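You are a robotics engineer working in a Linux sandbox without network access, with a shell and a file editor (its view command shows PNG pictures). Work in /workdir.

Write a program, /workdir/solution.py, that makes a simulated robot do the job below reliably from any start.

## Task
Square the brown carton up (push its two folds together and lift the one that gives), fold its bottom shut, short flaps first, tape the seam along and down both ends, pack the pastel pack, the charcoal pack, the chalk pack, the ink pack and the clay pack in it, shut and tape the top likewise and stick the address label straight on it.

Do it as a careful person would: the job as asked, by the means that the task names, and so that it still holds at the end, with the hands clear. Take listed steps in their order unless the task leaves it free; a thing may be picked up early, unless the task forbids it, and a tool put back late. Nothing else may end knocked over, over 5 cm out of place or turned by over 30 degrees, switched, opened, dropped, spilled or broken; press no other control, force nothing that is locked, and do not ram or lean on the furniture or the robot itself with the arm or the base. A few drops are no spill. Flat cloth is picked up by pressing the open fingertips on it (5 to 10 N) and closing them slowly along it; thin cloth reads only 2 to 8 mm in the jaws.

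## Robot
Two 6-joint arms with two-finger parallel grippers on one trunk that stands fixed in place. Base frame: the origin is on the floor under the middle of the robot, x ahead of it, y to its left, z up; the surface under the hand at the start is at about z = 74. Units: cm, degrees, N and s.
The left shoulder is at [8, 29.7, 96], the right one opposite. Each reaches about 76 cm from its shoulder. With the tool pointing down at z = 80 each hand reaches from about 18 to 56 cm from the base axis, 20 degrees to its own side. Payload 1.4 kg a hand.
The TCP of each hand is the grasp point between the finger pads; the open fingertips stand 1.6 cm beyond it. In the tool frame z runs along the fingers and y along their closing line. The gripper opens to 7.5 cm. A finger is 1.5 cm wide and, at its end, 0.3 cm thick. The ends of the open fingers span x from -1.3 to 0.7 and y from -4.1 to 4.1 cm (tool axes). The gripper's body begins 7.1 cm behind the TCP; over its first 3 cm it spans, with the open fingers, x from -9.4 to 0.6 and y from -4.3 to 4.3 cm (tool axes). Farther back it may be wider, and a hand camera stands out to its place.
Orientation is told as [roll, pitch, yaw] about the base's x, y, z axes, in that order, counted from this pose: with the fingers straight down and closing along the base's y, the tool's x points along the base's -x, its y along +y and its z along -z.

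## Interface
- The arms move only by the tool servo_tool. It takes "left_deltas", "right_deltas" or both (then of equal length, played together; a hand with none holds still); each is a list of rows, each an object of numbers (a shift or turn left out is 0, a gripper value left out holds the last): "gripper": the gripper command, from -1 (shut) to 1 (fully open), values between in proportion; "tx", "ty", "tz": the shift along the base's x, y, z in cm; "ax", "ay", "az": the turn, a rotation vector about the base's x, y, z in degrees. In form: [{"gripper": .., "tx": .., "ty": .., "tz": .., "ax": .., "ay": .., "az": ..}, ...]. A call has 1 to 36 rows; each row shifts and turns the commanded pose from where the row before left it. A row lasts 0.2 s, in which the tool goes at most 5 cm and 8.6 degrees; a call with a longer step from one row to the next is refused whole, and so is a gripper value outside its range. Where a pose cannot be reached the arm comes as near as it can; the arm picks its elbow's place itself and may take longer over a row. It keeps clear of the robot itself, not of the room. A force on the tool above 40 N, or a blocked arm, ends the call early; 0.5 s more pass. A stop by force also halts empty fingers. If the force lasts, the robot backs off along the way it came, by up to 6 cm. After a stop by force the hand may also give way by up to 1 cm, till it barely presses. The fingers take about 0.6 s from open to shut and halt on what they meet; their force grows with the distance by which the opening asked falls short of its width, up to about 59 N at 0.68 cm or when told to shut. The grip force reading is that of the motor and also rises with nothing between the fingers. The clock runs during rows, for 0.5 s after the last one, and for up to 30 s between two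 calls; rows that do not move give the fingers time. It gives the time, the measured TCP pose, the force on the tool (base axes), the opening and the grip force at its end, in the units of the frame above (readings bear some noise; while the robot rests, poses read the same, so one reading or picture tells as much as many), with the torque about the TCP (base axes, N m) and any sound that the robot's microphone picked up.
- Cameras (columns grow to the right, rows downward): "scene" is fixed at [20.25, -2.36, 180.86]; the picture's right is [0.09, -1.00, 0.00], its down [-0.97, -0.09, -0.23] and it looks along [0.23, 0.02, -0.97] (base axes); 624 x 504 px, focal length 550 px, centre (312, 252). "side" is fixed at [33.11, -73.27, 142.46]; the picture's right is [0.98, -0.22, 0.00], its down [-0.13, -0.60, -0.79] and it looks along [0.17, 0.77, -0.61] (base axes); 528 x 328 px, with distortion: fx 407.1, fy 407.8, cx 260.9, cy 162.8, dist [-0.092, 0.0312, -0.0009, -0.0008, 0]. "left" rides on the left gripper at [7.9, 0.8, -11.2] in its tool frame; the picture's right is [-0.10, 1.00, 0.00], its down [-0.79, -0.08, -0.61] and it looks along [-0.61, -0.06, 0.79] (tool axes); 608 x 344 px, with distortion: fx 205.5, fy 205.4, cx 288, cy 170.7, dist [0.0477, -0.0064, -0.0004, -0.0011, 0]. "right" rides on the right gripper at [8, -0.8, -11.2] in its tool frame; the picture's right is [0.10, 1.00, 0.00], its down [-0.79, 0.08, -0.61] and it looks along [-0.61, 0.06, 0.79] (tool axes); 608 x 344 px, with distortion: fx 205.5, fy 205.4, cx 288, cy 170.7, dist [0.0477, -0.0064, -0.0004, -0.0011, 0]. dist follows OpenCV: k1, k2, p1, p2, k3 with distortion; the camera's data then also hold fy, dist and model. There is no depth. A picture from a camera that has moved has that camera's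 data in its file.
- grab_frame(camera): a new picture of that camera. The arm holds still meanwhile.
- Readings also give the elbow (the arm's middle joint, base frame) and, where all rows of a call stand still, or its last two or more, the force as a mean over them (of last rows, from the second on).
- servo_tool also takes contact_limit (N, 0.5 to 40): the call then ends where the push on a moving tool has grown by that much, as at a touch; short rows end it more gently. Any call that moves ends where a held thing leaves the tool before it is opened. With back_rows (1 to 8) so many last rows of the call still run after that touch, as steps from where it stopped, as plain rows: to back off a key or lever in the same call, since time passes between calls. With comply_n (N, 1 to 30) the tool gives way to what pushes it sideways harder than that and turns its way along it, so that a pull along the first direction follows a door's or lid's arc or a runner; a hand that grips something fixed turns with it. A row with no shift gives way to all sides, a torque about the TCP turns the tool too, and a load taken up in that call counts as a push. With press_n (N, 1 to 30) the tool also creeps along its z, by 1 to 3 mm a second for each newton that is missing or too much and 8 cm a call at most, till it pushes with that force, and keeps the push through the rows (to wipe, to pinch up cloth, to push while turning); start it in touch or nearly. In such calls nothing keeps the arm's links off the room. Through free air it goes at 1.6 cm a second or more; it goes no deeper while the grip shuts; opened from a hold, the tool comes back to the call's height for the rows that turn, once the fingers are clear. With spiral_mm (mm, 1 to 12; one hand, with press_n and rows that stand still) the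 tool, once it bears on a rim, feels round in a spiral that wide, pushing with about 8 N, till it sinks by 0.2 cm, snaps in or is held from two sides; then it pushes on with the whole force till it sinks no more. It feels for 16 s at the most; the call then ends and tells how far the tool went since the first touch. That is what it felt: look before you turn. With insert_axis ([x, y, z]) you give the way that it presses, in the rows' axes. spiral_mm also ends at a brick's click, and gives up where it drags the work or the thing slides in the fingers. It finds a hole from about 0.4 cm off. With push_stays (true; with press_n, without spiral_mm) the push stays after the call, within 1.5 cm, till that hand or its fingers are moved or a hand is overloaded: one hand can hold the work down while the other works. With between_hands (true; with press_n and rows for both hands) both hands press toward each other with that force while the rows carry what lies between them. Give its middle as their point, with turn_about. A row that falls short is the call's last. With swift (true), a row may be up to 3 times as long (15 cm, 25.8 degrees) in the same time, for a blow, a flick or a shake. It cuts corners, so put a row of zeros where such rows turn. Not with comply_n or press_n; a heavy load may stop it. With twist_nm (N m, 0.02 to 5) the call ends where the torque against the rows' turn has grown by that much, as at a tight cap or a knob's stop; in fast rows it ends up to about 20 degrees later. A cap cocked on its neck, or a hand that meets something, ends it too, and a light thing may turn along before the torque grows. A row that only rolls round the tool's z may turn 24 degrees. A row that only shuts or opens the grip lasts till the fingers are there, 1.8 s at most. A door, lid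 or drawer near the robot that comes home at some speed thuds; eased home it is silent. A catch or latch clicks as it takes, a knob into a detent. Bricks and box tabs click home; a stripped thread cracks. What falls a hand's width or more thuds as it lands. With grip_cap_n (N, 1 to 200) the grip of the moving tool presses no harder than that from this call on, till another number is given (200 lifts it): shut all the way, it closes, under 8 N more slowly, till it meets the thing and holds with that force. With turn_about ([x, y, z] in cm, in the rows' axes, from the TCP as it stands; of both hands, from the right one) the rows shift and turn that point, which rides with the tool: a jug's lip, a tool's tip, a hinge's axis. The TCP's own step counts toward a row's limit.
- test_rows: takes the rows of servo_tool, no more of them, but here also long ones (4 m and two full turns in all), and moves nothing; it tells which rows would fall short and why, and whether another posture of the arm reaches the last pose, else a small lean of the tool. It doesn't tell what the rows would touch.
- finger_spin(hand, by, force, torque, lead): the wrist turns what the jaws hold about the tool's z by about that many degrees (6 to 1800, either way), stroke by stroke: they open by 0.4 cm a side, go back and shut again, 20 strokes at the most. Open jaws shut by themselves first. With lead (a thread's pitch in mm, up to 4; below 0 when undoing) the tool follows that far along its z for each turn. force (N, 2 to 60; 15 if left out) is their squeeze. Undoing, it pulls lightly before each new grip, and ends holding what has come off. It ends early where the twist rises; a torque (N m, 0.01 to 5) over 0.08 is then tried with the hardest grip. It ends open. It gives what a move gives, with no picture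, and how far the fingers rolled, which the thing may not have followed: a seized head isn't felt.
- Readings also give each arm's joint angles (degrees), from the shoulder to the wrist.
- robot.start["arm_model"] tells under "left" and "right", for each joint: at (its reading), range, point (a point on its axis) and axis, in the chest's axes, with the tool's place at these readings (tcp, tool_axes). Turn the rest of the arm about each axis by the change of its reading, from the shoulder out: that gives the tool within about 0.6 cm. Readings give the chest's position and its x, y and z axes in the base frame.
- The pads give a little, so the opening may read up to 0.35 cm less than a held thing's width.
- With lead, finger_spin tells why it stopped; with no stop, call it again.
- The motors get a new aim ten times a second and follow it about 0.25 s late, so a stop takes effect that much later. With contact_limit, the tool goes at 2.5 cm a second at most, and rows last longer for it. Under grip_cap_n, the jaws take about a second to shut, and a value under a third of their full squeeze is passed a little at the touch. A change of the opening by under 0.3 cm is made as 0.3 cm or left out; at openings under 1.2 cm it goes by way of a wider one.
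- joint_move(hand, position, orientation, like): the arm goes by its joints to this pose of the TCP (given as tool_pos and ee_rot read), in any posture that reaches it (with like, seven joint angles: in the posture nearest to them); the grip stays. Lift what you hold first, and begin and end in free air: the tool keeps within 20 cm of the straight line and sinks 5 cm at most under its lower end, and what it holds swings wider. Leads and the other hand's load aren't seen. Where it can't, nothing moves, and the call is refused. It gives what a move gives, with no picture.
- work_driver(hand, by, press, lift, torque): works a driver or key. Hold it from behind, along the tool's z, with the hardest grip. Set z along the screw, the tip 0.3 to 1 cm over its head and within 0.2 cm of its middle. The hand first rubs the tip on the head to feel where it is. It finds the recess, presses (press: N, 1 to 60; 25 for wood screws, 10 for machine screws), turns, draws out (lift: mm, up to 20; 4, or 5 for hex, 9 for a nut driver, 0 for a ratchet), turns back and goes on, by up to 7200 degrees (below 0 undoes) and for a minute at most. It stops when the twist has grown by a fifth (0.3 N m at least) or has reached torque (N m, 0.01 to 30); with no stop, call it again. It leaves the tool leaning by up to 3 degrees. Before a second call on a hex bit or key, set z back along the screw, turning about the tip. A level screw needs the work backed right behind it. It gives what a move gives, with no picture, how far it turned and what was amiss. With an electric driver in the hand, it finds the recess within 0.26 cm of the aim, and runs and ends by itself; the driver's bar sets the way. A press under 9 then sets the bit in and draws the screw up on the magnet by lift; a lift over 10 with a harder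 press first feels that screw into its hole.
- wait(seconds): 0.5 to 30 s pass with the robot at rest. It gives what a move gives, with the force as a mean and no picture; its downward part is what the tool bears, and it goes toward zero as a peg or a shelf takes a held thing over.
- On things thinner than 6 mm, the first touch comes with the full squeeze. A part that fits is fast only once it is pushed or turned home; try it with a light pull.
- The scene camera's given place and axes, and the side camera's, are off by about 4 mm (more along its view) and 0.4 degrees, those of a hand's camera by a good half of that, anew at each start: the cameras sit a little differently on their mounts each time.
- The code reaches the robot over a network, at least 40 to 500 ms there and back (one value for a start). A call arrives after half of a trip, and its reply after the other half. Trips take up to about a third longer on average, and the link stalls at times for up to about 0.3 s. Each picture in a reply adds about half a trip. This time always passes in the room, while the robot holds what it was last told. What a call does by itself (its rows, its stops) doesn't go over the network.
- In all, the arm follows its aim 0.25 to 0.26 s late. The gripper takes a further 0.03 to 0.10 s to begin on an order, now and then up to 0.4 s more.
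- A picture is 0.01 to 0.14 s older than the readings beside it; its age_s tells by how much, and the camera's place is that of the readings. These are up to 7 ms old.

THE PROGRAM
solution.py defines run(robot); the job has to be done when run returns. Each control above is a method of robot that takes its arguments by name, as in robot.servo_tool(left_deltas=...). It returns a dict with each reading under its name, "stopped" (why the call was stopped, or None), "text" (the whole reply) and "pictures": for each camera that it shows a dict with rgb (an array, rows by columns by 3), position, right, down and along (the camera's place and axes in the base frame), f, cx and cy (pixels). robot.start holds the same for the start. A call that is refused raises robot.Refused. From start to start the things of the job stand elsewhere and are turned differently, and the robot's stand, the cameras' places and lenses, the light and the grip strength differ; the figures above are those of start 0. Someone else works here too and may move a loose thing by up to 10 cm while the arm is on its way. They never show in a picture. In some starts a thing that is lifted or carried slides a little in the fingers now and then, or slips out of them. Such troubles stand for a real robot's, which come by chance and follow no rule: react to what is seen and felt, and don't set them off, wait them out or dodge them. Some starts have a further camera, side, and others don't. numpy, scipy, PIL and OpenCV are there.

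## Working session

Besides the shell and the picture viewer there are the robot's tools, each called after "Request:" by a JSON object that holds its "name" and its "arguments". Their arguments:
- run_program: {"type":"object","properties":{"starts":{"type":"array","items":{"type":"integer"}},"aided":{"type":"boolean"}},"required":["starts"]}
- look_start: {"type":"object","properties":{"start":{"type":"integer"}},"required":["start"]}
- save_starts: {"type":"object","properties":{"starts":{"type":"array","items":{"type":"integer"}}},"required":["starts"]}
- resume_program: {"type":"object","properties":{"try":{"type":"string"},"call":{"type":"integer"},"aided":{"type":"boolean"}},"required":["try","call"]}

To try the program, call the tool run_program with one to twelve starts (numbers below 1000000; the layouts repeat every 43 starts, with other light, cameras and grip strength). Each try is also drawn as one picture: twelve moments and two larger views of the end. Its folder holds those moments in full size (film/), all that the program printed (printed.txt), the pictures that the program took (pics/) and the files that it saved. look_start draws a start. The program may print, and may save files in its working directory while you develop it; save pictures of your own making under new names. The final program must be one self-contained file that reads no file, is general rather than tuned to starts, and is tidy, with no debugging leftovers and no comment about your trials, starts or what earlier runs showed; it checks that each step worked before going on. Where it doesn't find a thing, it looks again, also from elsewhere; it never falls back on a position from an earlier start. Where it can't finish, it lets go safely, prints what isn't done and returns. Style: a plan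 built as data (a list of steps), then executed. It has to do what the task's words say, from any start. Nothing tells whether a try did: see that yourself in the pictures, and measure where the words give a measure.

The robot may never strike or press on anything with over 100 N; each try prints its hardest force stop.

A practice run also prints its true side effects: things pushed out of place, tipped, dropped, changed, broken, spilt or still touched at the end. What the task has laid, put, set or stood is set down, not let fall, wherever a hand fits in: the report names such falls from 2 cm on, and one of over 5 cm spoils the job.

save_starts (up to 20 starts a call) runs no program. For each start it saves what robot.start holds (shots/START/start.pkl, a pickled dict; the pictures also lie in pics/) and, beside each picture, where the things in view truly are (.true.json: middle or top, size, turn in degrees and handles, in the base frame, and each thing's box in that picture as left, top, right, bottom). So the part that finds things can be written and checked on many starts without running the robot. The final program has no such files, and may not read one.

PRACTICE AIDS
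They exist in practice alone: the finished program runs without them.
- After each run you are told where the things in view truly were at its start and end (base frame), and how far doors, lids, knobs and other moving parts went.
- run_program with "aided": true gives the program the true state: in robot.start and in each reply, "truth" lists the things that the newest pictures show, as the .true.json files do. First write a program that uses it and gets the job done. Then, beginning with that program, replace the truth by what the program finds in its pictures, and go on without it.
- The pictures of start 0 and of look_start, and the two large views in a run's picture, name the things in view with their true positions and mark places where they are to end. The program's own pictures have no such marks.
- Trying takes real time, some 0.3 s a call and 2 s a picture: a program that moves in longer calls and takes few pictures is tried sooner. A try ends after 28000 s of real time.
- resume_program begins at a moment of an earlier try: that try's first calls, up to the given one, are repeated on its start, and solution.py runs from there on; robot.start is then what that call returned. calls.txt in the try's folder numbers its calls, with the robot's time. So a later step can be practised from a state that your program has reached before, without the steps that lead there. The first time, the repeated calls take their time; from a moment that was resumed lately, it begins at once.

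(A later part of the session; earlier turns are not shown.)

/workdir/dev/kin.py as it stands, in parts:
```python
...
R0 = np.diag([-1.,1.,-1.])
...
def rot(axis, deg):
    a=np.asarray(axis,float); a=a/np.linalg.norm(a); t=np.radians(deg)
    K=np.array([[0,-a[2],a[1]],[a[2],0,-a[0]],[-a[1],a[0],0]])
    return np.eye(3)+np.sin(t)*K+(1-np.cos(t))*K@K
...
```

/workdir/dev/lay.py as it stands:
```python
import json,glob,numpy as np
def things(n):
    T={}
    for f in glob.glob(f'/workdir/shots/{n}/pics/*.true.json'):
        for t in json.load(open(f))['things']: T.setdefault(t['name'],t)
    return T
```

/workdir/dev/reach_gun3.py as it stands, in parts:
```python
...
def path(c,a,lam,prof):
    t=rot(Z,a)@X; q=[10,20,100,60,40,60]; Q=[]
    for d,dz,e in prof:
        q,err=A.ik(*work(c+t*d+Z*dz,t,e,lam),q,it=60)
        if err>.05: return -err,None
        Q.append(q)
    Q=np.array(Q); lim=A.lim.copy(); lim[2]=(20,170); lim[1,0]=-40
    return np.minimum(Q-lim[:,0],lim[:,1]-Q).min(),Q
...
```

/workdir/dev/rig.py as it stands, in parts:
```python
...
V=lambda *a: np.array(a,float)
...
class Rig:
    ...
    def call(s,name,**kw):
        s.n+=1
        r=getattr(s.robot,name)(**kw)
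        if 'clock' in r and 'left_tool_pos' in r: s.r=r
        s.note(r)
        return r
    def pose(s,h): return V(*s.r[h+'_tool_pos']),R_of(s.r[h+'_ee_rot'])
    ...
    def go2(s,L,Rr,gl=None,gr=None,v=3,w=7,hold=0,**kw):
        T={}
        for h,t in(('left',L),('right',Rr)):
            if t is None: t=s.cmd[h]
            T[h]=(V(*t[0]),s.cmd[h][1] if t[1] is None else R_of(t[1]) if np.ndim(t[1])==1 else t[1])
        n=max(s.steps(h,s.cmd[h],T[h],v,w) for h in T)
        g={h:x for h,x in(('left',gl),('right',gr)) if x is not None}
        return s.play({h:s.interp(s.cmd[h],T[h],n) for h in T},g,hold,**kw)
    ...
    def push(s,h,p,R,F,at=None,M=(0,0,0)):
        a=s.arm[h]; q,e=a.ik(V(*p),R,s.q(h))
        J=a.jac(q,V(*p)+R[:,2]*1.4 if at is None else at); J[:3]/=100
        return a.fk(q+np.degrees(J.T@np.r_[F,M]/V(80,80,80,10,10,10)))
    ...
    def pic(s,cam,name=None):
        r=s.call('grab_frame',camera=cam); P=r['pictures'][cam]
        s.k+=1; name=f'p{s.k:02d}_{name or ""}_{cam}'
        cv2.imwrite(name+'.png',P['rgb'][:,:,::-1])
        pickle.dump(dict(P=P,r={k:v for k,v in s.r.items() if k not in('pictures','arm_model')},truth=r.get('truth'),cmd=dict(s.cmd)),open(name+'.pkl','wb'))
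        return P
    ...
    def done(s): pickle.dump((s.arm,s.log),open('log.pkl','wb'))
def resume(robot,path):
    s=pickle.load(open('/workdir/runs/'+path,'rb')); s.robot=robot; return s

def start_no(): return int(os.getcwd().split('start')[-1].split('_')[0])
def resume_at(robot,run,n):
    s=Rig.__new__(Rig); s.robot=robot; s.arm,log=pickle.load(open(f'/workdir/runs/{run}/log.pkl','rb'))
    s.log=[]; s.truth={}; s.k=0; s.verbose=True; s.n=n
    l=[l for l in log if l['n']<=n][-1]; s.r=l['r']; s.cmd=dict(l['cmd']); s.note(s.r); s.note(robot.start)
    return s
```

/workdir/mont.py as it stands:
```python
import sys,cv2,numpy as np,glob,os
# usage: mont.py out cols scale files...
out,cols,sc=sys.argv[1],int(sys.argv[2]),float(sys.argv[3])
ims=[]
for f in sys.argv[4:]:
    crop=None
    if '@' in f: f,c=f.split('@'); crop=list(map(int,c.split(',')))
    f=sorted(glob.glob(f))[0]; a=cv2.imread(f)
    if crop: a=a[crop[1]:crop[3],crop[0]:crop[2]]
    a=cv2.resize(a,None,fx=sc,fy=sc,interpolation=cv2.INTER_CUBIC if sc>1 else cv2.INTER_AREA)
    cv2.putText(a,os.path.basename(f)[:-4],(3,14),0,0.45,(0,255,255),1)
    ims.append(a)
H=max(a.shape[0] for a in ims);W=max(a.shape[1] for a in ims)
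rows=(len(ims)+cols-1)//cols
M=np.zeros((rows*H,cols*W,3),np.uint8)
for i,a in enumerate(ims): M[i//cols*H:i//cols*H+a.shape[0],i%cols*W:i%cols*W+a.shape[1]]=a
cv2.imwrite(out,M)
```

Request:
{"name": "resume_program", "arguments": {"try": "011_start39", "call": 28, "aided": true}}

```text
start 39: the program ran to its end; ended at 57 s after 18 calls; force stops 0; side effects: parcel left is still touched; picture: runs/013_start39/film.png
truly, at the start (base frame, cm): brown carton middle [33.1, 3.2, 74.2], turned -80.0 degrees; pastel pack middle [41.2, 26.0, 75.2], turned -178.0 degrees; brown carton inside top [28.7, 2.5, 81.8], turned -80.0 degrees; charcoal pack middle [30.7, 37.0, 75.1], turned 94.0 degrees; chalk pack middle [55.1, 13.8, 75.4], turned -60.0 degrees; ink pack middle [63.8, 33.4, 76.0], turned -92.0 degrees; clay pack middle [63.3, 2.5, 75.2], turned -75.0 degrees; address label middle [68.5, -21.7, 81.5], turned -100.0 degrees; brown carton front bottom flap middle [24.3, 1.8, 74.2], turned to 0.0 degrees (shut 90.0, open 0.0); brown carton left bottom flap middle [24.1, 5.3, 74.8], turned to 0.0 degrees (shut 90.0, open 0.0); brown carton back bottom flap middle [26.8, -13.0, 75.1], turned to 0.0 degrees (shut 90.0, open 0.0); brown carton left wall middle [32.5, 6.7, 74.8], turned to 2.0 degrees (shut 90.0, open 0.0); brown carton back wall middle [35.6, -11.5, 75.1], turned to 178.0 degrees (shut 90.0, open 0.0); brown carton right bottom flap middle [27.8, -16.4, 74.4], turned to -0.0 degrees (shut 90.0, open 0.0); brown carton right wall middle [36.2, -15.0, 74.4], turned to 2.0 degrees (shut 90.0, open 0.0); brown carton front top flap middle [41.8, 4.7, 74.2], turned to 0.0 degrees (shut 90.0, open 0.0)
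truly, at the end (base frame, cm): brown carton middle [33.7, -0.2, 84.8], turned -81.0 degrees; pastel pack middle [41.2, 26.0, 75.2], turned -178.0 degrees; brown carton inside top [30.2, -7.2, 89.0], turned -81.0 degrees; charcoal pack middle [30.7, 37.0, 75.1], turned 94.0 degrees; chalk pack middle [55.1, 13.8, 75.4], turned -60.0 degrees; ink pack middle [63.8, 33.4, 76.0], turned -92.0 degrees; clay pack middle [63.3, 2.5, 75.2], turned -75.0 degrees; address label middle [68.5, -21.7, 81.5], turned -100.0 degrees; brown carton left wall middle [33.9, -1.8, 93.7], turned to 52.0 degrees (shut 90.0, open 0.0); brown carton back wall middle [36.0, -15.2, 83.7], turned to 128.0 degrees (shut 90.0, open 0.0); brown carton left top flap middle [42.3, -0.5, 93.7], turned to 0.0 degrees (shut 90.0, open 0.0); red tape gun middle [42.2, -31.7, 76.9], turned 11.0 degrees; brown carton right bottom flap middle [27.3, -14.9, 74.9], turned to 0.5 degrees (shut 90.0, open 0.0); brown carton left bottom flap middle [25.5, -3.1, 93.7], turned to 0.0 degrees (shut 90.0, open 0.0); brown carton back top flap middle [44.7, -13.8, 83.7], turned to 0.8 degrees (shut 90.0, open 0.0); brown carton back bottom flap middle [27.2, -16.6, 83.7], turned to -0.0 degrees (shut 90.0, open 0.0)
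truly, parts that move: brown carton front bottom flap turns from 90 (shut) to 0 (open) degrees: 0 at the start, 0 to 0 on the way, 0 at the end; brown carton left bottom flap turns from 90 (shut) to 0 (open) degrees: 0 at the start, 0 to 0 on the way, 0 at the end; brown carton back bottom flap turns from 90 (shut) to 0 (open) degrees: 0 at the start, 0 to 0 on the way, -0 at the end; brown carton left wall turns from 90 (shut) to 0 (open) degrees: 2 at the start, 2 to 82.7 on the way, 52 at the end; brown carton back wall turns from 90 (shut) to 0 (open) degrees: 178 at the start, 97.3 to 178 on the way, 128 at the end; brown carton right bottom flap turns from 90 (shut) to 0 (open) degrees: -0 at the start, -0 to 0.5 on the way, 0.5 at the end; brown carton right wall turns from 90 (shut) to 0 (open) degrees: 2 at the start, 2 to 82.6 on the way, 82.6 at the end; brown carton front top flap turns from 90 (shut) to 0 (open) degrees: 0 at the start, 0 to 0 on the way, 0 at the end
 L [34.22, -3.73, 98.36] [-3.6, 9.7, 5.8] R [38.03, -22.89, 76.37] [0.7, -11.3, 1.7] 
   CARTON [34.5, -5.1, 85.2] -81.0 83 {'back b': -0.0, 'back t': 0.8, 'back wall': 97.3, 'left b': -0.0, 'left t': 0.0, 'left wall': 82.7, 'right b': 0.5}
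back L [34.09, -2.48, 98.21] [2.0, 1.8, 8.2] R [38.02, -22.44, 76.37] [0.0, -6.1, -0.5] 
   CARTON [34.4, -4.5, 85.1] -81.0 80 {'back b': -0.0, 'back t': 0.8, 'back wall': 100.0, 'left b': -0.0, 'left t': 0.0, 'left wall': 80.0, 'right b': 0.5}
back L [33.85, -0.1, 97.63] [2.6, 0.3, 5.2] R [37.93, -21.97, 76.46] [0.7, -5.0, 1.1] 
   CARTON [34.3, -3.4, 84.9] -81.0 74 {'back b': -0.0, 'back t': 0.8, 'back wall': 106.2, 'left b': 0.0, 'left t': 0.0, 'left wall': 73.8, 'right b': 0.5}
back L [33.33, 3.17, 96.39] [3.0, -0.7, 1.7] R [37.91, -21.8, 76.48] [0.6, -3.1, 0.7] 
   CARTON [33.9, -1.7, 84.2] -81.0 65 {'back b': -0.0, 'back t': 0.8, 'back wall': 115.1, 'left b': 0.0, 'left t': 0.0, 'left wall': 64.9, 'right b': 0.5}
back L [32.96, 6.03, 96.24] [2.5, -1.2, 0.6] R [37.73, -20.92, 76.62] [-0.5, -2.1, 0.5] 
   CARTON [33.7, 0.1, 84.7] -81.0 59 {'back b': -0.0, 'back t': 0.8, 'back wall': 124.6, 'left b': 0.0, 'left t': 0.0, 'left wall': 55.4, 'right b': 0.5}
wait L [32.94, 6.06, 96.23] [2.4, -1.2, 0.2] R [37.73, -20.89, 76.63] [-0.1, -1.1, 0.3] 
   CARTON [33.7, 0.1, 84.6] -81.0 59 {'back b': -0.0, 'back t': 0.8, 'back wall': 124.7, 'left b': 0.0, 'left t': 0.0, 'left wall': 55.3, 'right b': 0.5}
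right off L [32.93, 6.06, 96.23] [2.8, -1.2, 0.0] R [37.45, -21.57, 76.77] [-0.4, 0.1, -0.8] 
   CARTON [33.7, -0.1, 84.8] -81.0 57 {'back b': -0.0, 'back t': 0.8, 'back wall': 127.5, 'left b': 0.0, 'left t': 0.0, 'left wall': 52.5, 'right b': 0.5}
wait L [32.9, 6.08, 96.22] [2.1, -2.1, -0.7] R [37.46, -21.57, 76.82] [-0.2, 0.9, -0.5] 
   CARTON [33.7, -0.1, 84.8] -81.0 57 {'back b': -0.0, 'back t': 0.8, 'back wall': 127.9, 'left b': 0.0, 'left t': 0.0, 'left wall': 52.1, 'right b': 0.5}
```

```bash
cd /workdir
cat > solution.py <<'E'
import sys; sys.path.insert(0,'/workdir/dev')
from rig import *
def run(robot):
    g=resume(robot,'009_start39/ck_touch.pkl'); g.verbose=False
    c=V(33.1,3.2,74); psi=-80; Rc=rot(Z,psi+90); u=Rc@-Y
    ang=lambda: g.truth['brown carton left wall']['now']
    def w(t=''): 
        print(t,ang(),g.truth['brown carton left wall']['centre'],'L',g.r['left_tool_pos'],g.r['left_force'],'R',g.r['right_tool_pos'],g.r['right_force'],(g.r['stopped'] or '')[:50])
    RL=Rc@rot(X,-30)@R0; RR=Rc@rot(X,0)@R0
    pl=g.pose('left')[0]; pr,Rr0=g.pose('right'); pr=pr+Rr0[:,2]*1.6-RR[:,2]*1.6; pr[2]=75.9
    def both(p,F,**k):
        d=pr-p; d/=np.linalg.norm(d)
        g.go2(g.push('left',p,RL,d*F),g.push('right',pr,RR,-d*F-Z*1),v=1,w=3,hold=1,**k)
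    try:
        both(pl,8); w('level')
        for al in (6,15,25):
            t=np.radians(al); p=pl+u*37*(1-np.cos(t))+Z*37*np.sin(t)
            both(p,8)
            for F in (12,15,18,21,24):
                both(p,F); w((al,F))
                if ang()>10: break
            if ang()>10: break
            both(p,8)
        g.pic('side')
    finally: g.done()
E
```

```text
(no output)
```

Request:
{"name": "resume_program", "arguments": {"try": "009_start39", "call": 8, "aided": true}}

```text
start 39: the program ran to its end; ended at 32 s after 14 calls; force stops 0; side effects: parcel is still touched; parcel left is still touched; parcel back is still touched; picture: runs/014_start39/film.png
truly, at the start (base frame, cm): brown carton middle [33.1, 3.2, 74.2], turned -80.0 degrees; pastel pack middle [41.2, 26.0, 75.2], turned -178.0 degrees; brown carton inside top [28.7, 2.5, 81.8], turned -80.0 degrees; charcoal pack middle [30.7, 37.0, 75.1], turned 94.0 degrees; chalk pack middle [55.1, 13.8, 75.4], turned -60.0 degrees; ink pack middle [63.8, 33.4, 76.0], turned -92.0 degrees; clay pack middle [63.3, 2.5, 75.2], turned -75.0 degrees; address label middle [68.5, -21.7, 81.5], turned -100.0 degrees; brown carton front bottom flap middle [24.3, 1.8, 74.2], turned to 0.0 degrees (shut 90.0, open 0.0); brown carton left bottom flap middle [24.1, 5.3, 74.8], turned to 0.0 degrees (shut 90.0, open 0.0); brown carton back bottom flap middle [26.8, -13.0, 75.1], turned to 0.0 degrees (shut 90.0, open 0.0); brown carton left wall middle [32.5, 6.7, 74.8], turned to 2.0 degrees (shut 90.0, open 0.0); brown carton back wall middle [35.6, -11.5, 75.1], turned to 178.0 degrees (shut 90.0, open 0.0); brown carton right bottom flap middle [27.8, -16.4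, 74.4], turned to -0.0 degrees (shut 90.0, open 0.0); brown carton right wall middle [36.2, -15.0, 74.4], turned to 2.0 degrees (shut 90.0, open 0.0); brown carton front top flap middle [41.8, 4.7, 74.2], turned to 0.0 degrees (shut 90.0, open 0.0)
truly, at the end (base frame, cm): brown carton middle [32.3, 4.6, 78.4], turned -80.0 degrees; pastel pack middle [41.2, 26.0, 75.2], turned -178.0 degrees; brown carton inside top [28.4, 1.0, 85.5], turned -80.0 degrees; charcoal pack middle [30.7, 37.0, 75.1], turned 94.0 degrees; chalk pack middle [55.1, 13.8, 75.4], turned -60.0 degrees; ink pack middle [63.8, 33.4, 76.0], turned -92.0 degrees; clay pack middle [63.3, 2.5, 75.2], turned -75.0 degrees; address label middle [68.5, -21.7, 81.5], turned -100.0 degrees; brown carton right wall middle [35.2, -12.9, 74.4], turned to 24.1 degrees (shut 90.0, open 0.0); brown carton left wall middle [31.8, 7.2, 83.2], turned to 24.1 degrees (shut 90.0, open 0.0); brown carton back wall middle [34.8, -10.3, 79.2], turned to 155.9 degrees (shut 90.0, open 0.0); brown carton right top flap middle [43.6, -11.4, 74.4], turned to 1.3 degrees (shut 90.0, open 0.0); brown carton left top flap middle [40.2, 8.6, 83.2], turned to -0.0 degrees (shut 90.0, open 0.0); red tape gun middle [41.9, -31.0, 76.9], turned 12.0 degrees; brown carton left bottom flap middle [23.5, 5.8, 83.2], turned to -0.0 degrees (shut 90.0, open 0.0); brown carton right bottom flap middle [26.8, -14.2, 74.4], turned to 0.0 degrees (shut 90.0, open 0.0)
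truly, parts that move: brown carton front bottom flap turns from 90 (shut) to 0 (open) degrees: 0 at the start, 0 to 0 on the way, 0 at the end; brown carton left bottom flap turns from 90 (shut) to 0 (open) degrees: 0 at the start, 0 to 0 on the way, -0 at the end; brown carton back bottom flap turns from 90 (shut) to 0 (open) degrees: 0 at the start, 0 to 0 on the way, 0 at the end; brown carton left wall turns from 90 (shut) to 0 (open) degrees: 2 at the start, 2 to 24.1 on the way, 24.1 at the end; brown carton back wall turns from 90 (shut) to 0 (open) degrees: 178 at the start, 155.9 to 178 on the way, 155.9 at the end; brown carton right bottom flap turns from 90 (shut) to 0 (open) degrees: -0 at the start, -0 to -0 on the way, 0 at the end; brown carton right wall turns from 90 (shut) to 0 (open) degrees: 2 at the start, 2 to 24.1 on the way, 24.1 at the end; brown carton front top flap turns from 90 (shut) to 0 (open) degrees: 0 at the start, 0 to 0 on the way, 0 at the end
level 2.0 [32.2, 8.2, 74.9] L [31.12, 15.98, 75.86] [-1.2, 8.7, 2.1] R [37.77, -21.0, 76.43] [0.0, -8.3, 2.0] 
(6, 12) 2.0 [31.8, 8.1, 77.4] L [30.62, 15.9, 79.19] [-2.7, 10.4, -1.9] R [37.61, -20.77, 76.26] [0.7, -11.3, -0.5] 
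(6, 15) 2.0 [31.8, 8.1, 77.4] L [30.64, 15.85, 79.24] [-2.0, 13.4, -1.0] R [37.6, -20.71, 76.27] [1.2, -14.2, -0.8] 
(6, 18) 2.0 [31.8, 8.1, 77.4] L [30.67, 15.78, 79.26] [-4.7, 16.2, 0.1] R [37.5, -20.65, 76.27] [0.9, -17.0, -0.5] 
(6, 21) 2.0 [31.8, 8.1, 77.4] L [30.68, 15.73, 79.29] [-4.5, 19.1, 0.1] R [37.49, -20.6, 76.31] [0.9, -19.7, -1.6] 
(6, 24) 2.0 [31.7, 8.1, 77.4] L [30.7, 15.68, 79.3] [-4.4, 21.6, 0.1] R [37.41, -20.51, 76.29] [1.1, -22.4, -1.1] 
(15, 12) 2.0 [31.9, 7.6, 81.4] L [30.86, 15.17, 84.47] [-2.4, 10.8, 0.4] R [37.4, -20.79, 76.29] [0.3, -11.6, -2.9] 
(15, 15) 2.0 [31.9, 7.6, 81.5] L [30.93, 15.13, 84.61] [-1.7, 13.5, 0.2] R [37.38, -20.73, 76.32] [0.8, -14.0, -3.0] 
(15, 18) 2.0 [31.9, 7.6, 81.5] L [30.93, 15.08, 84.63] [-3.0, 17.0, 1.0] R [37.34, -20.67, 76.32] [1.0, -18.2, -2.4] 
(15, 21) 24.1 [31.8, 7.2, 83.2] L [30.87, 14.76, 84.69] [-3.5, 18.1, 4.7] R [37.14, -20.14, 76.37] [1.4, -17.4, -1.6]
```

```bash
cd /workdir; cat > solution.py <<'E'
import sys; sys.path.insert(0,'/workdir/dev')
from rig import *
from lay import things
def run(robot):
    g=Rig(robot); g.verbose=False
    ang=lambda: g.truth['brown carton left wall']['now']
    def tcp(tip,R): return tip-R[:,2]*1.6
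    def tip(h): p,R=g.pose(h); return p+R[:,2]*1.6
    def trial(l0,l1,r0,r1,al,down):
        g.call('grab_frame',camera='side')
        T=g.truth['brown carton']; c=V(*T['centre']); c[2]=74; Rc=rot(Z,T['yaw']+90); u=Rc@-Y
        RL=lambda a: Rc@rot(X,-a)@R0; RR=lambda a: Rc@rot(X,a)@R0
        a=c-u*12.5; b=c+u*27.5
        g.go2((tcp(a+Z*7,RL(l0)),RL(l0)),(tcp(b+Z*7,RR(r0)),RR(r0)),gl=-1,gr=-1,hold=2)
        ea,eb=a+Z*7-tip('left'),b+Z*7-tip('right'); ea[2]=eb[2]=0
        g.go2((tcp(a+ea-Z*1.2,RL(l0)),RL(l0)),(tcp(b+eb-Z*1.2,RR(r0)),RR(r0)),v=1.2,hold=2)
        za,zb=tip('left')[2],tip('right')[2]
        def both(pl,pr,la,ra,F,dn=0,**k):
            d=pr-pl; d/=np.linalg.norm(d)
            g.go2(g.push('left',tcp(pl,RL(la)),RL(la),d*F),g.push('right',tcp(pr,RR(ra)),RR(ra),-d*F-Z*dn),v=1,w=3,hold=1,**k)
        a=c-u*11.3; a[2]=za+0.1; b=c+u*26.3; b[2]=zb+0.1
        both(a,b,l0,r0,7)
        a,b=tip('left'),tip('right'); print('trial',l0,l1,r0,r1,al,down,'ang',ang(),'table %.2f %.2f  tips %.2f %.2f gap %.1f'%(za,zb,a[2],b[2],np.linalg.norm(a-b)),end=' ')
        t=np.radians(al); p=a+u*37*(1-np.cos(t))+Z*37*np.sin(t)
        both(p,b,l1,r1,8,1); s=''
        for F in (10,12,14,16,18,20,22,24,26):
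            both(p,b,l1,r1,F,down); s+=' %.0f'%ang()
            if ang()>8 or g.r['stopped']: break
        print('F',F,s,'z %.1f'%g.truth['brown carton left wall']['centre'][2],'gap %.1f'%np.linalg.norm(tip('left')-tip('right')),g.r['stopped'] or '')
        both(p,b,l1,r1,7); both(a,b,l0,r0,5); both(a-u,b+u,l0,r0,0)
        g.go2((tcp(a-u+Z*7,RL(l0)),RL(l0)),(tcp(b+u+Z*7,RR(r0)),RR(r0)))
    try:
        trial(0,30,0,0,15,1)
        trial(0,15,0,0,15,1)
        trial(0,30,0,-10,15,6)
        trial(15,45,0,0,15,1)
        trial(0,30,10,35,15,1)
    finally: g.done()
E
```

```text
(no output)
```

Request:
{"name": "run_program", "arguments": {"starts": [4,33], "aided": true}}

```text
start 4: the program ran to its end; ended at 180 s after 90 calls; force stops 0; side effects: none; picture: runs/015_start4/film.png
truly, at the start (base frame, cm): brown carton middle [40.5, 5.5, 74.2], turned -90.0 degrees; pastel pack middle [35.9, 23.8, 75.2], turned -16.0 degrees; brown carton inside top [36.0, 5.5, 81.8], turned -90.0 degrees; charcoal pack middle [31.1, 35.8, 75.1], turned -125.0 degrees; chalk pack middle [58.0, 35.6, 75.4], turned -139.0 degrees; ink pack middle [47.5, 28.8, 76.0], turned 31.0 degrees; clay pack middle [60.2, 21.6, 75.2], turned 34.0 degrees; address label middle [64.5, -21.0, 81.5], turned -90.0 degrees; red tape gun middle [42.4, -29.6, 76.9], turned 2.0 degrees; yellow t-shirt middle [48.1, -52.8, 77.2], its own corners (two of the hem, then the upper outer ends) [[48.9, -64.4, 74.2], [51.4, -50.5, 74.1], [43.4, -51.8, 74.1], [50.9, -56.8, 76.3]], the middle of its top edge [47.1, -60.8, 77.8], 20% lying open; brown carton left bottom flap middle [32.0, 9.0, 74.8], turned to 0.0 degrees (shut 90.0, open 0.0); brown carton left wall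 middle [40.5, 9.0, 74.8], turned to 2.0 degrees (shut 90.0, open 0.0); brown carton left top flap middle [49.0, 9.0, 74.8], turned to 0.0 degrees (shut 90.0, open 0.0); brown carton front bottom flap middle [31.6, 5.5, 74.2], turned to 0.0 degrees (shut 90.0, open 0.0); brown carton right bottom flap middle [32.0, -13.0, 74.4], turned to -0.0 degrees (shut 90.0, open 0.0); brown carton front top flap middle [49.4, 5.5, 74.2], turned to 0.0 degrees (shut 90.0, open 0.0)
truly, at the end (base frame, cm): brown carton middle [38.6, 7.6, 74.2], turned -88.0 degrees; pastel pack middle [35.9, 23.8, 75.2], turned -16.0 degrees; brown carton inside top [34.1, 7.5, 81.8], turned -88.0 degrees; charcoal pack middle [31.1, 35.8, 75.1], turned -125.0 degrees; chalk pack middle [58.0, 35.6, 75.4], turned -139.0 degrees; ink pack middle [47.5, 28.8, 76.0], turned 31.0 degrees; clay pack middle [60.2, 21.6, 75.2], turned 34.0 degrees; address label middle [64.5, -21.0, 81.5], turned -90.0 degrees; brown carton left wall middle [38.4, 11.1, 74.8], turned to 2.0 degrees (shut 90.0, open 0.0); brown carton right wall middle [39.2, -10.9, 74.4], turned to 2.0 degrees (shut 90.0, open 0.0); brown carton left top flap middle [46.9, 11.4, 74.8], turned to 0.1 degrees (shut 90.0, open 0.0); red tape gun middle [42.3, -30.2, 76.9], turned 0.0 degrees; brown carton back wall middle [39.0, -7.3, 75.1], turned to 178.0 degrees (shut 90.0, open 0.0); brown carton right bottom flap middle [30.7, -11.1, 74.4], turned to 0.0 degrees (shut 90.0, open 0.0); brown carton left bottom flap middle [29.9, 10.9, 74.8], turned to 0.1 degrees (shut 90.0, open 0.0); brown carton front top flap middle [47.4, 7.9, 74.2], turned to 0.1 degrees (shut 90.0, open 0.0)
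truly, parts that move: brown carton left bottom flap turns from 90 (shut) to 0 (open) degrees: 0 at the start, 0 to 0.1 on the way, 0.1 at the end; brown carton left wall turns from 90 (shut) to 0 (open) degrees: 2 at the start, 2 to 2 on the way, 2 at the end; brown carton left top flap turns from 90 (shut) to 0 (open) degrees: 0 at the start, 0 to 0.1 on the way, 0.1 at the end; brown carton front bottom flap turns from 90 (shut) to 0 (open) degrees: 0 at the start, 0 to 0 on the way, 0 at the end; brown carton right bottom flap turns from 90 (shut) to 0 (open) degrees: -0 at the start, -0 to -0 on the way, 0 at the end; brown carton front top flap turns from 90 (shut) to 0 (open) degrees: 0 at the start, 0 to 0.1 on the way, 0.1 at the end; brown carton right wall turns from 90 (shut) to 0 (open) degrees: 2 at the start, 2 to 2 on the way, 2 at the end; brown carton back wall turns from 90 (shut) to 0 (open) degrees: 178 at the start, 178 to 178 on the way, 178 at the end
trial 0 30 0 0 15 1 ang 2.0 table 74.02 73.96  tips 74.07 74.02 gap 37.3 F 26  2 2 2 2 2 2 2 2 2 z 81.1 gap 36.5 
trial 0 15 0 0 15 1 ang 2.0 table 73.98 73.94  tips 74.07 74.03 gap 37.3 F 26  2 2 2 2 2 2 2 2 2 z 81.3 gap 36.4 
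trial 0 30 0 -10 15 6 ang 2.0 table 74.00 73.95  tips 74.08 74.03 gap 37.3 F 26  2 2 2 2 2 2 2 2 2 z 81.1 gap 36.7 
trial 15 45 0 0 15 1 ang 2.0 table 74.09 73.94  tips 74.24 74.04 gap 37.1 F 26  2 2 2 2 2 2 2 2 2 z 80.6 gap 36.6 
trial 0 30 10 35 15 1 ang 2.0 table 73.98 73.91  tips 74.07 74.11 gap 37.1 F 26  2 2 2 2 2 2 2 2 2 z 81.2 gap 35.9

start 33: the program ran to its end; ended at 154 s after 78 calls; force stops 0; side effects: none; picture: runs/015_start33/film.png
truly, at the start (base frame, cm): brown carton middle [45.7, 9.4, 74.2], turned -87.0 degrees; pastel pack middle [47.9, 31.4, 75.2], turned -123.0 degrees; brown carton inside top [41.2, 9.1, 81.8], turned -87.0 degrees; charcoal pack middle [35.6, 31.7, 75.1], turned 169.0 degrees; chalk pack middle [63.8, 10.4, 75.4], turned 27.0 degrees; ink pack middle [44.9, 42.2, 76.0], turned 73.0 degrees; clay pack middle [64.4, 23.1, 75.2], turned 26.0 degrees; address label middle [68.4, -13.6, 81.5], turned -78.0 degrees; yellow t-shirt middle [48.1, -47.8, 77.2], its own corners (two of the hem, then the upper outer ends) [[48.9, -59.4, 74.2], [51.4, -45.5, 74.1], [43.4, -46.8, 74.1], [50.9, -51.8, 76.3]], the middle of its top edge [47.0, -55.8, 77.8], 20% lying open; red tape gun middle [42.7, -25.2, 76.9], turned -7.0 degrees; brown carton left bottom flap middle [37.0, 12.5, 74.8], turned to 0.0 degrees (shut 90.0, open 0.0); brown carton front bottom flap middle [36.8, 8.9, 74.2], turned to 0.0 degrees (shut 90.0, open 0.0); brown carton left wall middle [45.5, 12.9, 74.8], turned to 2.0 degrees (shut 90.0, open 0.0); brown carton right bottom flap middle [38.1, -9.5, 74.4], turned to -0.0 degrees (shut 90.0, open 0.0); brown carton left top flap middle [54.0, 13.3, 74.8], turned to 0.0 degrees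 (shut 90.0, open 0.0); brown carton back bottom flap middle [37.5, -6.0, 75.1], turned to 0.0 degrees (shut 90.0, open 0.0)
truly, at the end (base frame, cm): brown carton middle [45.4, 9.9, 74.2], turned -87.0 degrees; pastel pack middle [47.9, 31.4, 75.2], turned -123.0 degrees; brown carton inside top [40.9, 9.7, 81.8], turned -87.0 degrees; charcoal pack middle [35.6, 31.7, 75.1], turned 169.0 degrees; chalk pack middle [63.8, 10.4, 75.4], turned 27.0 degrees; ink pack middle [44.9, 42.2, 76.0], turned 73.0 degrees; clay pack middle [64.4, 23.1, 75.2], turned 26.0 degrees; address label middle [68.4, -13.6, 81.5], turned -78.0 degrees; brown carton left wall middle [45.1, 13.5, 75.6], turned to 7.7 degrees (shut 90.0, open 0.0); red tape gun middle [42.6, -25.5, 76.9], turned -8.0 degrees; brown carton right wall middle [46.5, -8.5, 75.2], turned to 7.7 degrees (shut 90.0, open 0.0); brown carton left top flap middle [53.6, 14.0, 75.6], turned to 0.1 degrees (shut 90.0, open 0.0); brown carton back wall middle [46.2, -4.9, 76.6], turned to 172.3 degrees (shut 90.0, open 0.0); brown carton left bottom flap middle [36.7, 13.0, 75.6], turned to 0.1 degrees (shut 90.0, open 0.0); brown carton right bottom flap middle [38.0, -9.0, 75.2], turned to 0.0 degrees (shut 90.0, open 0.0); brown carton back top flap middle [55.1, -4.4, 76.6], turned to -0.1 degrees (shut 90.0, open 0.0)
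truly, parts that move: brown carton left bottom flap turns from 90 (shut) to 0 (open) degrees: 0 at the start, 0 to 0.1 on the way, 0.1 at the end; brown carton front bottom flap turns from 90 (shut) to 0 (open) degrees: 0 at the start, 0 to 0 on the way, 0 at the end; brown carton left wall turns from 90 (shut) to 0 (open) degrees: 2 at the start, 2 to 32 on the way, 7.7 at the end; brown carton right bottom flap turns from 90 (shut) to 0 (open) degrees: -0 at the start, -0 to 0.1 on the way, 0 at the end; brown carton left top flap turns from 90 (shut) to 0 (open) degrees: 0 at the start, 0 to 0.1 on the way, 0.1 at the end; brown carton back bottom flap turns from 90 (shut) to 0 (open) degrees: 0 at the start, 0 to 0.1 on the way, 0.1 at the end; brown carton right wall turns from 90 (shut) to 0 (open) degrees: 2 at the start, 2 to 32 on the way, 7.7 at the end; brown carton back wall turns from 90 (shut) to 0 (open) degrees: 178 at the start, 148 to 178 on the way, 172.3 at the end
trial 0 30 0 0 15 1 ang 2.0 table 73.93 74.21  tips 74.00 74.29 gap 36.4 F 26  2 2 2 2 2 2 2 2 2 z 81.4 gap 35.3 
trial 0 15 0 0 15 1 ang 2.0 table 73.88 73.96  tips 74.20 74.07 gap 36.5 F 26  2 2 2 2 2 2 2 2 2 z 81.2 gap 35.3 
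trial 0 30 0 -10 15 6 ang 2.0 table 73.86 73.97  tips 73.97 74.14 gap 36.5 F 26  2 2 2 2 2 2 2 2 2 z 80.9 gap 35.6 
trial 15 45 0 0 15 1 ang 2.0 table 73.90 73.96  tips 74.36 74.08 gap 36.5 F 18  2 2 2 8 24 z 82.9 gap 35.3 
trial 0 30 10 35 15 1 ang 6.3 table 73.89 74.51  tips 74.01 74.72 gap 36.3 F 10  32 z 83.8 gap 34.8
```

```bash
cd /workdir; python - <<'E'
import sys; sys.path.insert(0,'/workdir/dev')
from rig import *
arm,log=pickle.load(open('runs/015_start33/log.pkl','rb'))
for l in log:
    if 55<=l['n']<=66 or l['n'] in (4,5,8,14):
        r=l['r']; T={t['name']:t for t in r['truth']}
        print(l['n'],r['left_tool_pos'],r['left_ee_rot'],r['left_force'],r['right_tool_pos'],r['right_ee_rot'],r['right_force'],[(T[k]['centre'],T[k]['now']) for k in ('brown carton left wall','brown carton right wall') if k in T])
E
cat > solution.py <<'E'
import sys; sys.path.insert(0,'/workdir/dev')
from rig import *
def run(robot):
    g=resume_at(robot,'015_start33',62)
    for c in ('left','right'): g.pic(c)
    g.done()
E
```

```text
4 [46.15, 20.74, 75.6] [-1.3, -1.5, 2.8] [2.2, 6.9, 1.1] [47.13, -15.77, 75.89] [3.1, -0.8, 3.1] [-2.4, -7.3, 0.1] [([45.4, 13.6, 74.8], 2.0), ([46.4, -8.4, 74.4], 2.0)]
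5 [45.26, 20.88, 82.9] [-26.3, 2.4, 3.1] [-1.5, 6.9, -0.6] [47.56, -15.7, 76.35] [1.7, -1.1, 3.4] [-2.9, -9.2, -0.3] [([44.8, 13.0, 80.9], 2.0), ([46.6, -8.5, 76.3], 2.0)]
8 [45.29, 20.68, 83.14] [-26.9, 2.3, 2.8] [-2.0, 12.7, 0.8] [47.58, -15.47, 76.39] [1.8, -1.2, 3.3] [0.6, -14.1, -1.8] [([44.9, 13.0, 81.1], 2.0), ([46.6, -8.5, 76.4], 2.0)]
14 [45.35, 20.35, 83.42] [-27.4, 2.4, 2.5] [-1.1, 23.9, 3.6] [47.64, -14.94, 76.52] [2.5, -1.6, 3.5] [-0.1, -25.4, -3.8] [([44.9, 13.0, 81.4], 2.0), ([46.7, -8.4, 76.5], 2.0)]
56 [44.88, 23.09, 81.58] [-13.6, 1.3, 3.4] [3.4, -0.7, -0.7] [46.74, -17.44, 81.66] [-0.6, 1.5, 3.0] [4.6, 2.2, -0.1] [([45.4, 13.4, 74.8], 2.0), ([46.6, -8.6, 74.4], 2.0)]
57 [45.59, 22.85, 75.45] [-14.0, -1.0, 3.1] [-0.4, 1.2, 5.0] [47.65, -17.26, 75.56] [-0.1, -0.8, 3.1] [0.1, -0.1, 3.6] [([45.4, 13.4, 74.8], 2.0), ([46.6, -8.6, 74.4], 2.0)]
58 [45.5, 20.35, 75.88] [-17.9, -1.0, 2.1] [2.9, 4.7, 1.4] [47.54, -16.63, 75.68] [0.5, -0.8, 3.3] [1.1, -6.7, 1.6] [([45.4, 12.6, 74.9], 2.0), ([46.7, -9.4, 74.4], 2.0)]
59 [45.08, 20.74, 82.36] [-40.2, 1.8, 2.9] [-0.8, 8.9, -0.9] [47.09, -16.3, 76.01] [0.7, 0.3, 3.2] [-4.1, -9.1, -1.6] [([45.2, 12.6, 80.4], 2.0), ([46.3, -9.0, 76.1], 2.0)]
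60 [45.17, 20.63, 82.54] [-40.6, 1.5, 2.9] [1.7, 10.1, -0.8] [47.15, -16.26, 76.1] [0.7, 0.3, 3.3] [-3.9, -10.7, -1.2] [([45.2, 12.6, 80.6], 2.0), ([46.3, -9.0, 76.2], 2.0)]
61 [45.16, 20.58, 82.56] [-40.7, 1.5, 2.8] [-0.6, 10.8, -0.2] [47.17, -16.2, 76.18] [0.8, 0.2, 3.3] [-1.0, -11.9, -1.8] [([45.2, 12.6, 80.6], 2.0), ([46.4, -9.0, 76.2], 2.0)]
62 [45.16, 20.51, 82.61] [-40.8, 1.4, 2.7] [-0.9, 12.7, 0.8] [47.2, -16.14, 76.18] [0.9, 0.2, 3.3] [-5.1, -14.4, -2.0] [([45.2, 12.6, 80.6], 2.0), ([46.4, -9.0, 76.2], 2.0)]
63 [45.22, 20.4, 82.65] [-41.1, 1.3, 2.7] [0.5, 13.4, -0.4] [47.24, -16.03, 76.21] [1.0, 0.1, 3.4] [-0.5, -13.1, -1.9] [([45.3, 12.5, 81.1], 7.7), ([46.4, -8.9, 75.8], 7.7)]
64 [45.18, 19.9, 83.27] [-42.8, 1.4, 2.5] [-2.1, 14.5, 2.1] [47.25, -15.7, 76.22] [1.8, 0.1, 3.5] [-1.3, -17.4, -1.0] [([45.3, 12.0, 82.9], 24.2), ([46.4, -8.6, 74.7], 24.2)]
65 [45.19, 20.17, 83.32] [-42.6, 1.4, 2.7] [1.1, 6.4, -0.5] [47.29, -16.09, 76.2] [1.3, 0.1, 3.3] [-1.4, -6.5, -1.8] [([45.3, 11.9, 83.0], 24.5), ([46.4, -8.6, 74.7], 24.5)]
66 [45.82, 20.52, 76.73] [-16.1, -0.7, 2.2] [-0.9, 5.4, 1.9] [47.47, -16.43, 76.19] [0.6, -0.1, 3.1] [-2.2, -6.2, 0.4] [([45.6, 13.0, 76.1], 6.5), ([46.7, -9.0, 74.7], 6.5)]
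```

Request:
{"name": "resume_program", "arguments": {"try": "015_start33", "call": 62, "aided": true}}

```text
start 33: the program ran to its end; ended at 122 s after 2 calls; force stops 0; side effects: parcel is still touched; parcel left is still touched; parcel back is still touched; picture: runs/016_start33/film.png
truly, at the start (base frame, cm): brown carton middle [45.7, 9.4, 74.2], turned -87.0 degrees; pastel pack middle [47.9, 31.4, 75.2], turned -123.0 degrees; brown carton inside top [41.2, 9.1, 81.8], turned -87.0 degrees; charcoal pack middle [35.6, 31.7, 75.1], turned 169.0 degrees; chalk pack middle [63.8, 10.4, 75.4], turned 27.0 degrees; ink pack middle [44.9, 42.2, 76.0], turned 73.0 degrees; clay pack middle [64.4, 23.1, 75.2], turned 26.0 degrees; address label middle [68.4, -13.6, 81.5], turned -78.0 degrees; yellow t-shirt middle [48.1, -47.8, 77.2], its own corners (two of the hem, then the upper outer ends) [[48.9, -59.4, 74.2], [51.4, -45.5, 74.1], [43.4, -46.8, 74.1], [50.9, -51.8, 76.3]], the middle of its top edge [47.0, -55.8, 77.8], 20% lying open; red tape gun middle [42.7, -25.2, 76.9], turned -7.0 degrees; brown carton left bottom flap middle [37.0, 12.5, 74.8], turned to 0.0 degrees (shut 90.0, open 0.0); brown carton front bottom flap middle [36.8, 8.9, 74.2], turned to 0.0 degrees (shut 90.0, open 0.0); brown carton left wall middle [45.5, 12.9, 74.8], turned to 2.0 degrees (shut 90.0, open 0.0); brown carton right bottom flap middle [38.1, -9.5, 74.4], turned to -0.0 degrees (shut 90.0, open 0.0); brown carton left top flap middle [54.0, 13.3, 74.8], turned to 0.0 degrees (shut 90.0, open 0.0); brown carton back bottom flap middle [37.5, -6.0, 75.1], turned to 0.0 degrees (shut 90.0, open 0.0)
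truly, at the end (base frame, cm): brown carton middle [45.4, 9.2, 79.4], turned -87.0 degrees; pastel pack middle [47.9, 31.4, 75.2], turned -123.0 degrees; brown carton inside top [41.4, 7.6, 87.1], turned -87.0 degrees; charcoal pack middle [35.6, 31.7, 75.1], turned 169.0 degrees; chalk pack middle [63.8, 10.4, 75.4], turned 27.0 degrees; ink pack middle [44.9, 42.2, 76.0], turned 73.0 degrees; clay pack middle [64.4, 23.1, 75.2], turned 26.0 degrees; address label middle [68.4, -13.6, 81.5], turned -78.0 degrees; red tape gun middle [42.7, -25.3, 76.9], turned -8.0 degrees; brown carton left wall middle [45.3, 12.6, 80.6], turned to 2.0 degrees (shut 90.0, open 0.0); brown carton back wall middle [46.3, -5.7, 77.5], turned to 178.0 degrees (shut 90.0, open 0.0); brown carton left top flap middle [53.7, 13.1, 80.3], turned to 0.1 degrees (shut 90.0, open 0.0); brown carton left bottom flap middle [36.8, 12.0, 81.0], turned to 0.1 degrees (shut 90.0, open 0.0); brown carton back top flap middle [55.1, -5.1, 77.1], turned to 0.1 degrees (shut 90.0, open 0.0); brown carton back bottom flap middle [37.4, -6.2, 77.9], turned to 0.1 degrees (shut 90.0, open 0.0); brown carton front top flap middle [54.3, 9.8, 79.0], turned to 0.2 degrees (shut 90.0, open 0.0)
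truly, parts that move: brown carton left bottom flap turns from 90 (shut) to 0 (open) degrees: 0 at the start, 0 to 0.1 on the way, 0.1 at the end; brown carton front bottom flap turns from 90 (shut) to 0 (open) degrees: 0 at the start, 0 to 0 on the way, 0 at the end; brown carton left wall turns from 90 (shut) to 0 (open) degrees: 2 at the start, 2 to 2 on the way, 2 at the end; brown carton right bottom flap turns from 90 (shut) to 0 (open) degrees: -0 at the start, -0 to 0.1 on the way, 0 at the end; brown carton left top flap turns from 90 (shut) to 0 (open) degrees: 0 at the start, 0 to 0.1 on the way, 0.1 at the end; brown carton back bottom flap turns from 90 (shut) to 0 (open) degrees: 0 at the start, 0 to 0.1 on the way, 0.1 at the end; brown carton right wall turns from 90 (shut) to 0 (open) degrees: 2 at the start, 2 to 2 on the way, 2 at the end; brown carton back wall turns from 90 (shut) to 0 (open) degrees: 178 at the start, 178 to 178 on the way, 178 at the end
```

```bash
cd /workdir; python mont.py v/a.png 2 3.5 'runs/016_start33/p*left.png@180,60,420,240' 'runs/016_start33/p*right.png@180,60,420,240'
```

```text
(no output)
```

View /workdir/v/a.png

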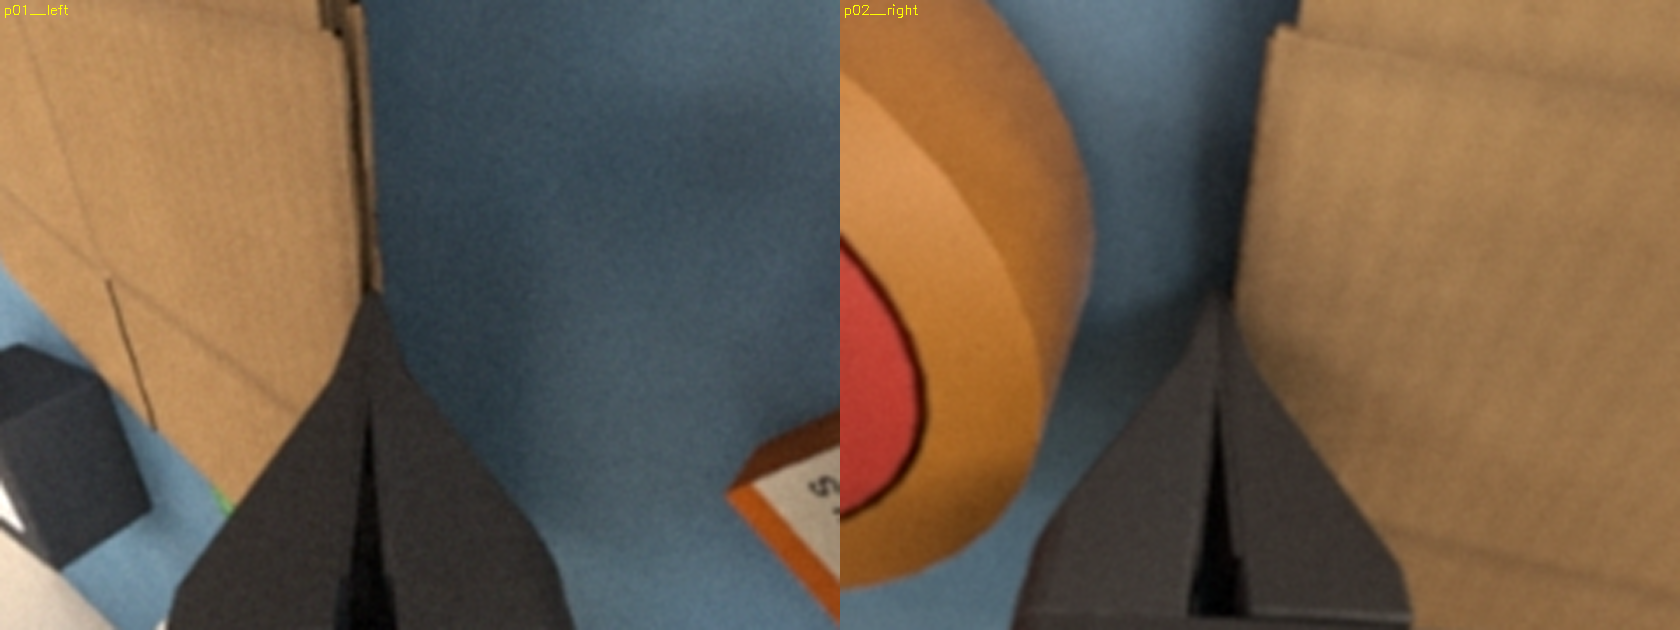

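```bash
cd /workdir
cat > solution.py <<'E'
import sys; sys.path.insert(0,'/workdir/dev')
from rig import *
from lay import things
def run(robot):
    g=Rig(robot); g.verbose=False
    ang=lambda: g.truth['brown carton left wall']['now']
    def tcp(tip,R): return tip-R[:,2]*1.6
    def tip(h): p,R=g.pose(h); return p+R[:,2]*1.6
    def trial(l0,l1,b0,al,dx=0):
        g.call('grab_frame',camera='side')
        T=g.truth['brown carton']; c=V(*T['centre']); c[2]=74; Rc=rot(Z,T['yaw']+90); u=Rc@-Y; c=c+Rc@X*dx
        RL=lambda a: Rc@rot(Y,-b0)@rot(X,-a)@R0; RR=Rc@R0
        a=c-u*12; b=c+u*27.3
        g.go2((tcp(a+Z*7,RL(l0)),RL(l0)),(tcp(b+Z*7,RR),RR),gl=-1,gr=-1,hold=2)
        ea,eb=a+Z*7-tip('left'),b+Z*7-tip('right'); ea[2]=eb[2]=0
        g.go2((tcp(a+ea-Z*1.2,RL(l0)),RL(l0)),(tcp(b+eb-Z*1.2,RR),RR),v=1.2,hold=2)
        a,b=tip('left'),tip('right'); za,zb=a[2],b[2]
        def both(pl,pr,la,F,dl=0,dr=0,**k):
            d=pr-pl; d/=np.linalg.norm(d)
            g.go2(g.push('left',tcp(pl,RL(la)),RL(la),d*F-Z*dl),g.push('right',tcp(pr,RR),RR,-d*F-Z*dr),v=1,w=3,hold=1,**k)
        b=a+u*37.2+Z*0.2
        g.go2(g.push('left',tcp(a,RL(l0)),RL(l0),-Z*2),g.push('right',tcp(b,RR),RR,-u*4),v=1,hold=1)
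        both(a,b,l0,7,1)
        a,b=tip('left'),tip('right'); print('trial',l0,l1,b0,al,'ang',ang(),'table %.2f %.2f  tips %.2f %.2f gap %.1f'%(za,zb,a[2],b[2],np.linalg.norm(a-b)),end=' ')
        t=np.radians(al); p=a+u*37*(1-np.cos(t))+Z*37*np.sin(t)
        both(p,b,l1,8,0,1); s=''
        for F in (10,12,14,16,18,20,22,24,26):
            both(p,b,l1,F,0,1); s+=' %.0f'%ang()
            if ang()>8 or g.r['stopped']: break
        print('F',F,s,'z %.1f'%g.truth['brown carton left wall']['centre'][2],'gap %.1f'%np.linalg.norm(tip('left')-tip('right')),g.r['stopped'] or '')
        if ang()>8: return True
        g.pic('left')
        both(p,b,l1,7); both(a+Z*.3,b,l0,5); both(a-u+Z*.5,b+u,l0,0)
        g.go2((tcp(a-u+Z*7,RL(l0)),RL(l0)),(tcp(b+u+Z*7,RR),RR))
    try:
        dx=2 if start_no()==4 else 0
        trial(30,20,0,15,dx) or trial(30,20,10,15,dx) or trial(40,25,-10,15,dx)
    finally: g.done()
E
```

```text
(no output)
```

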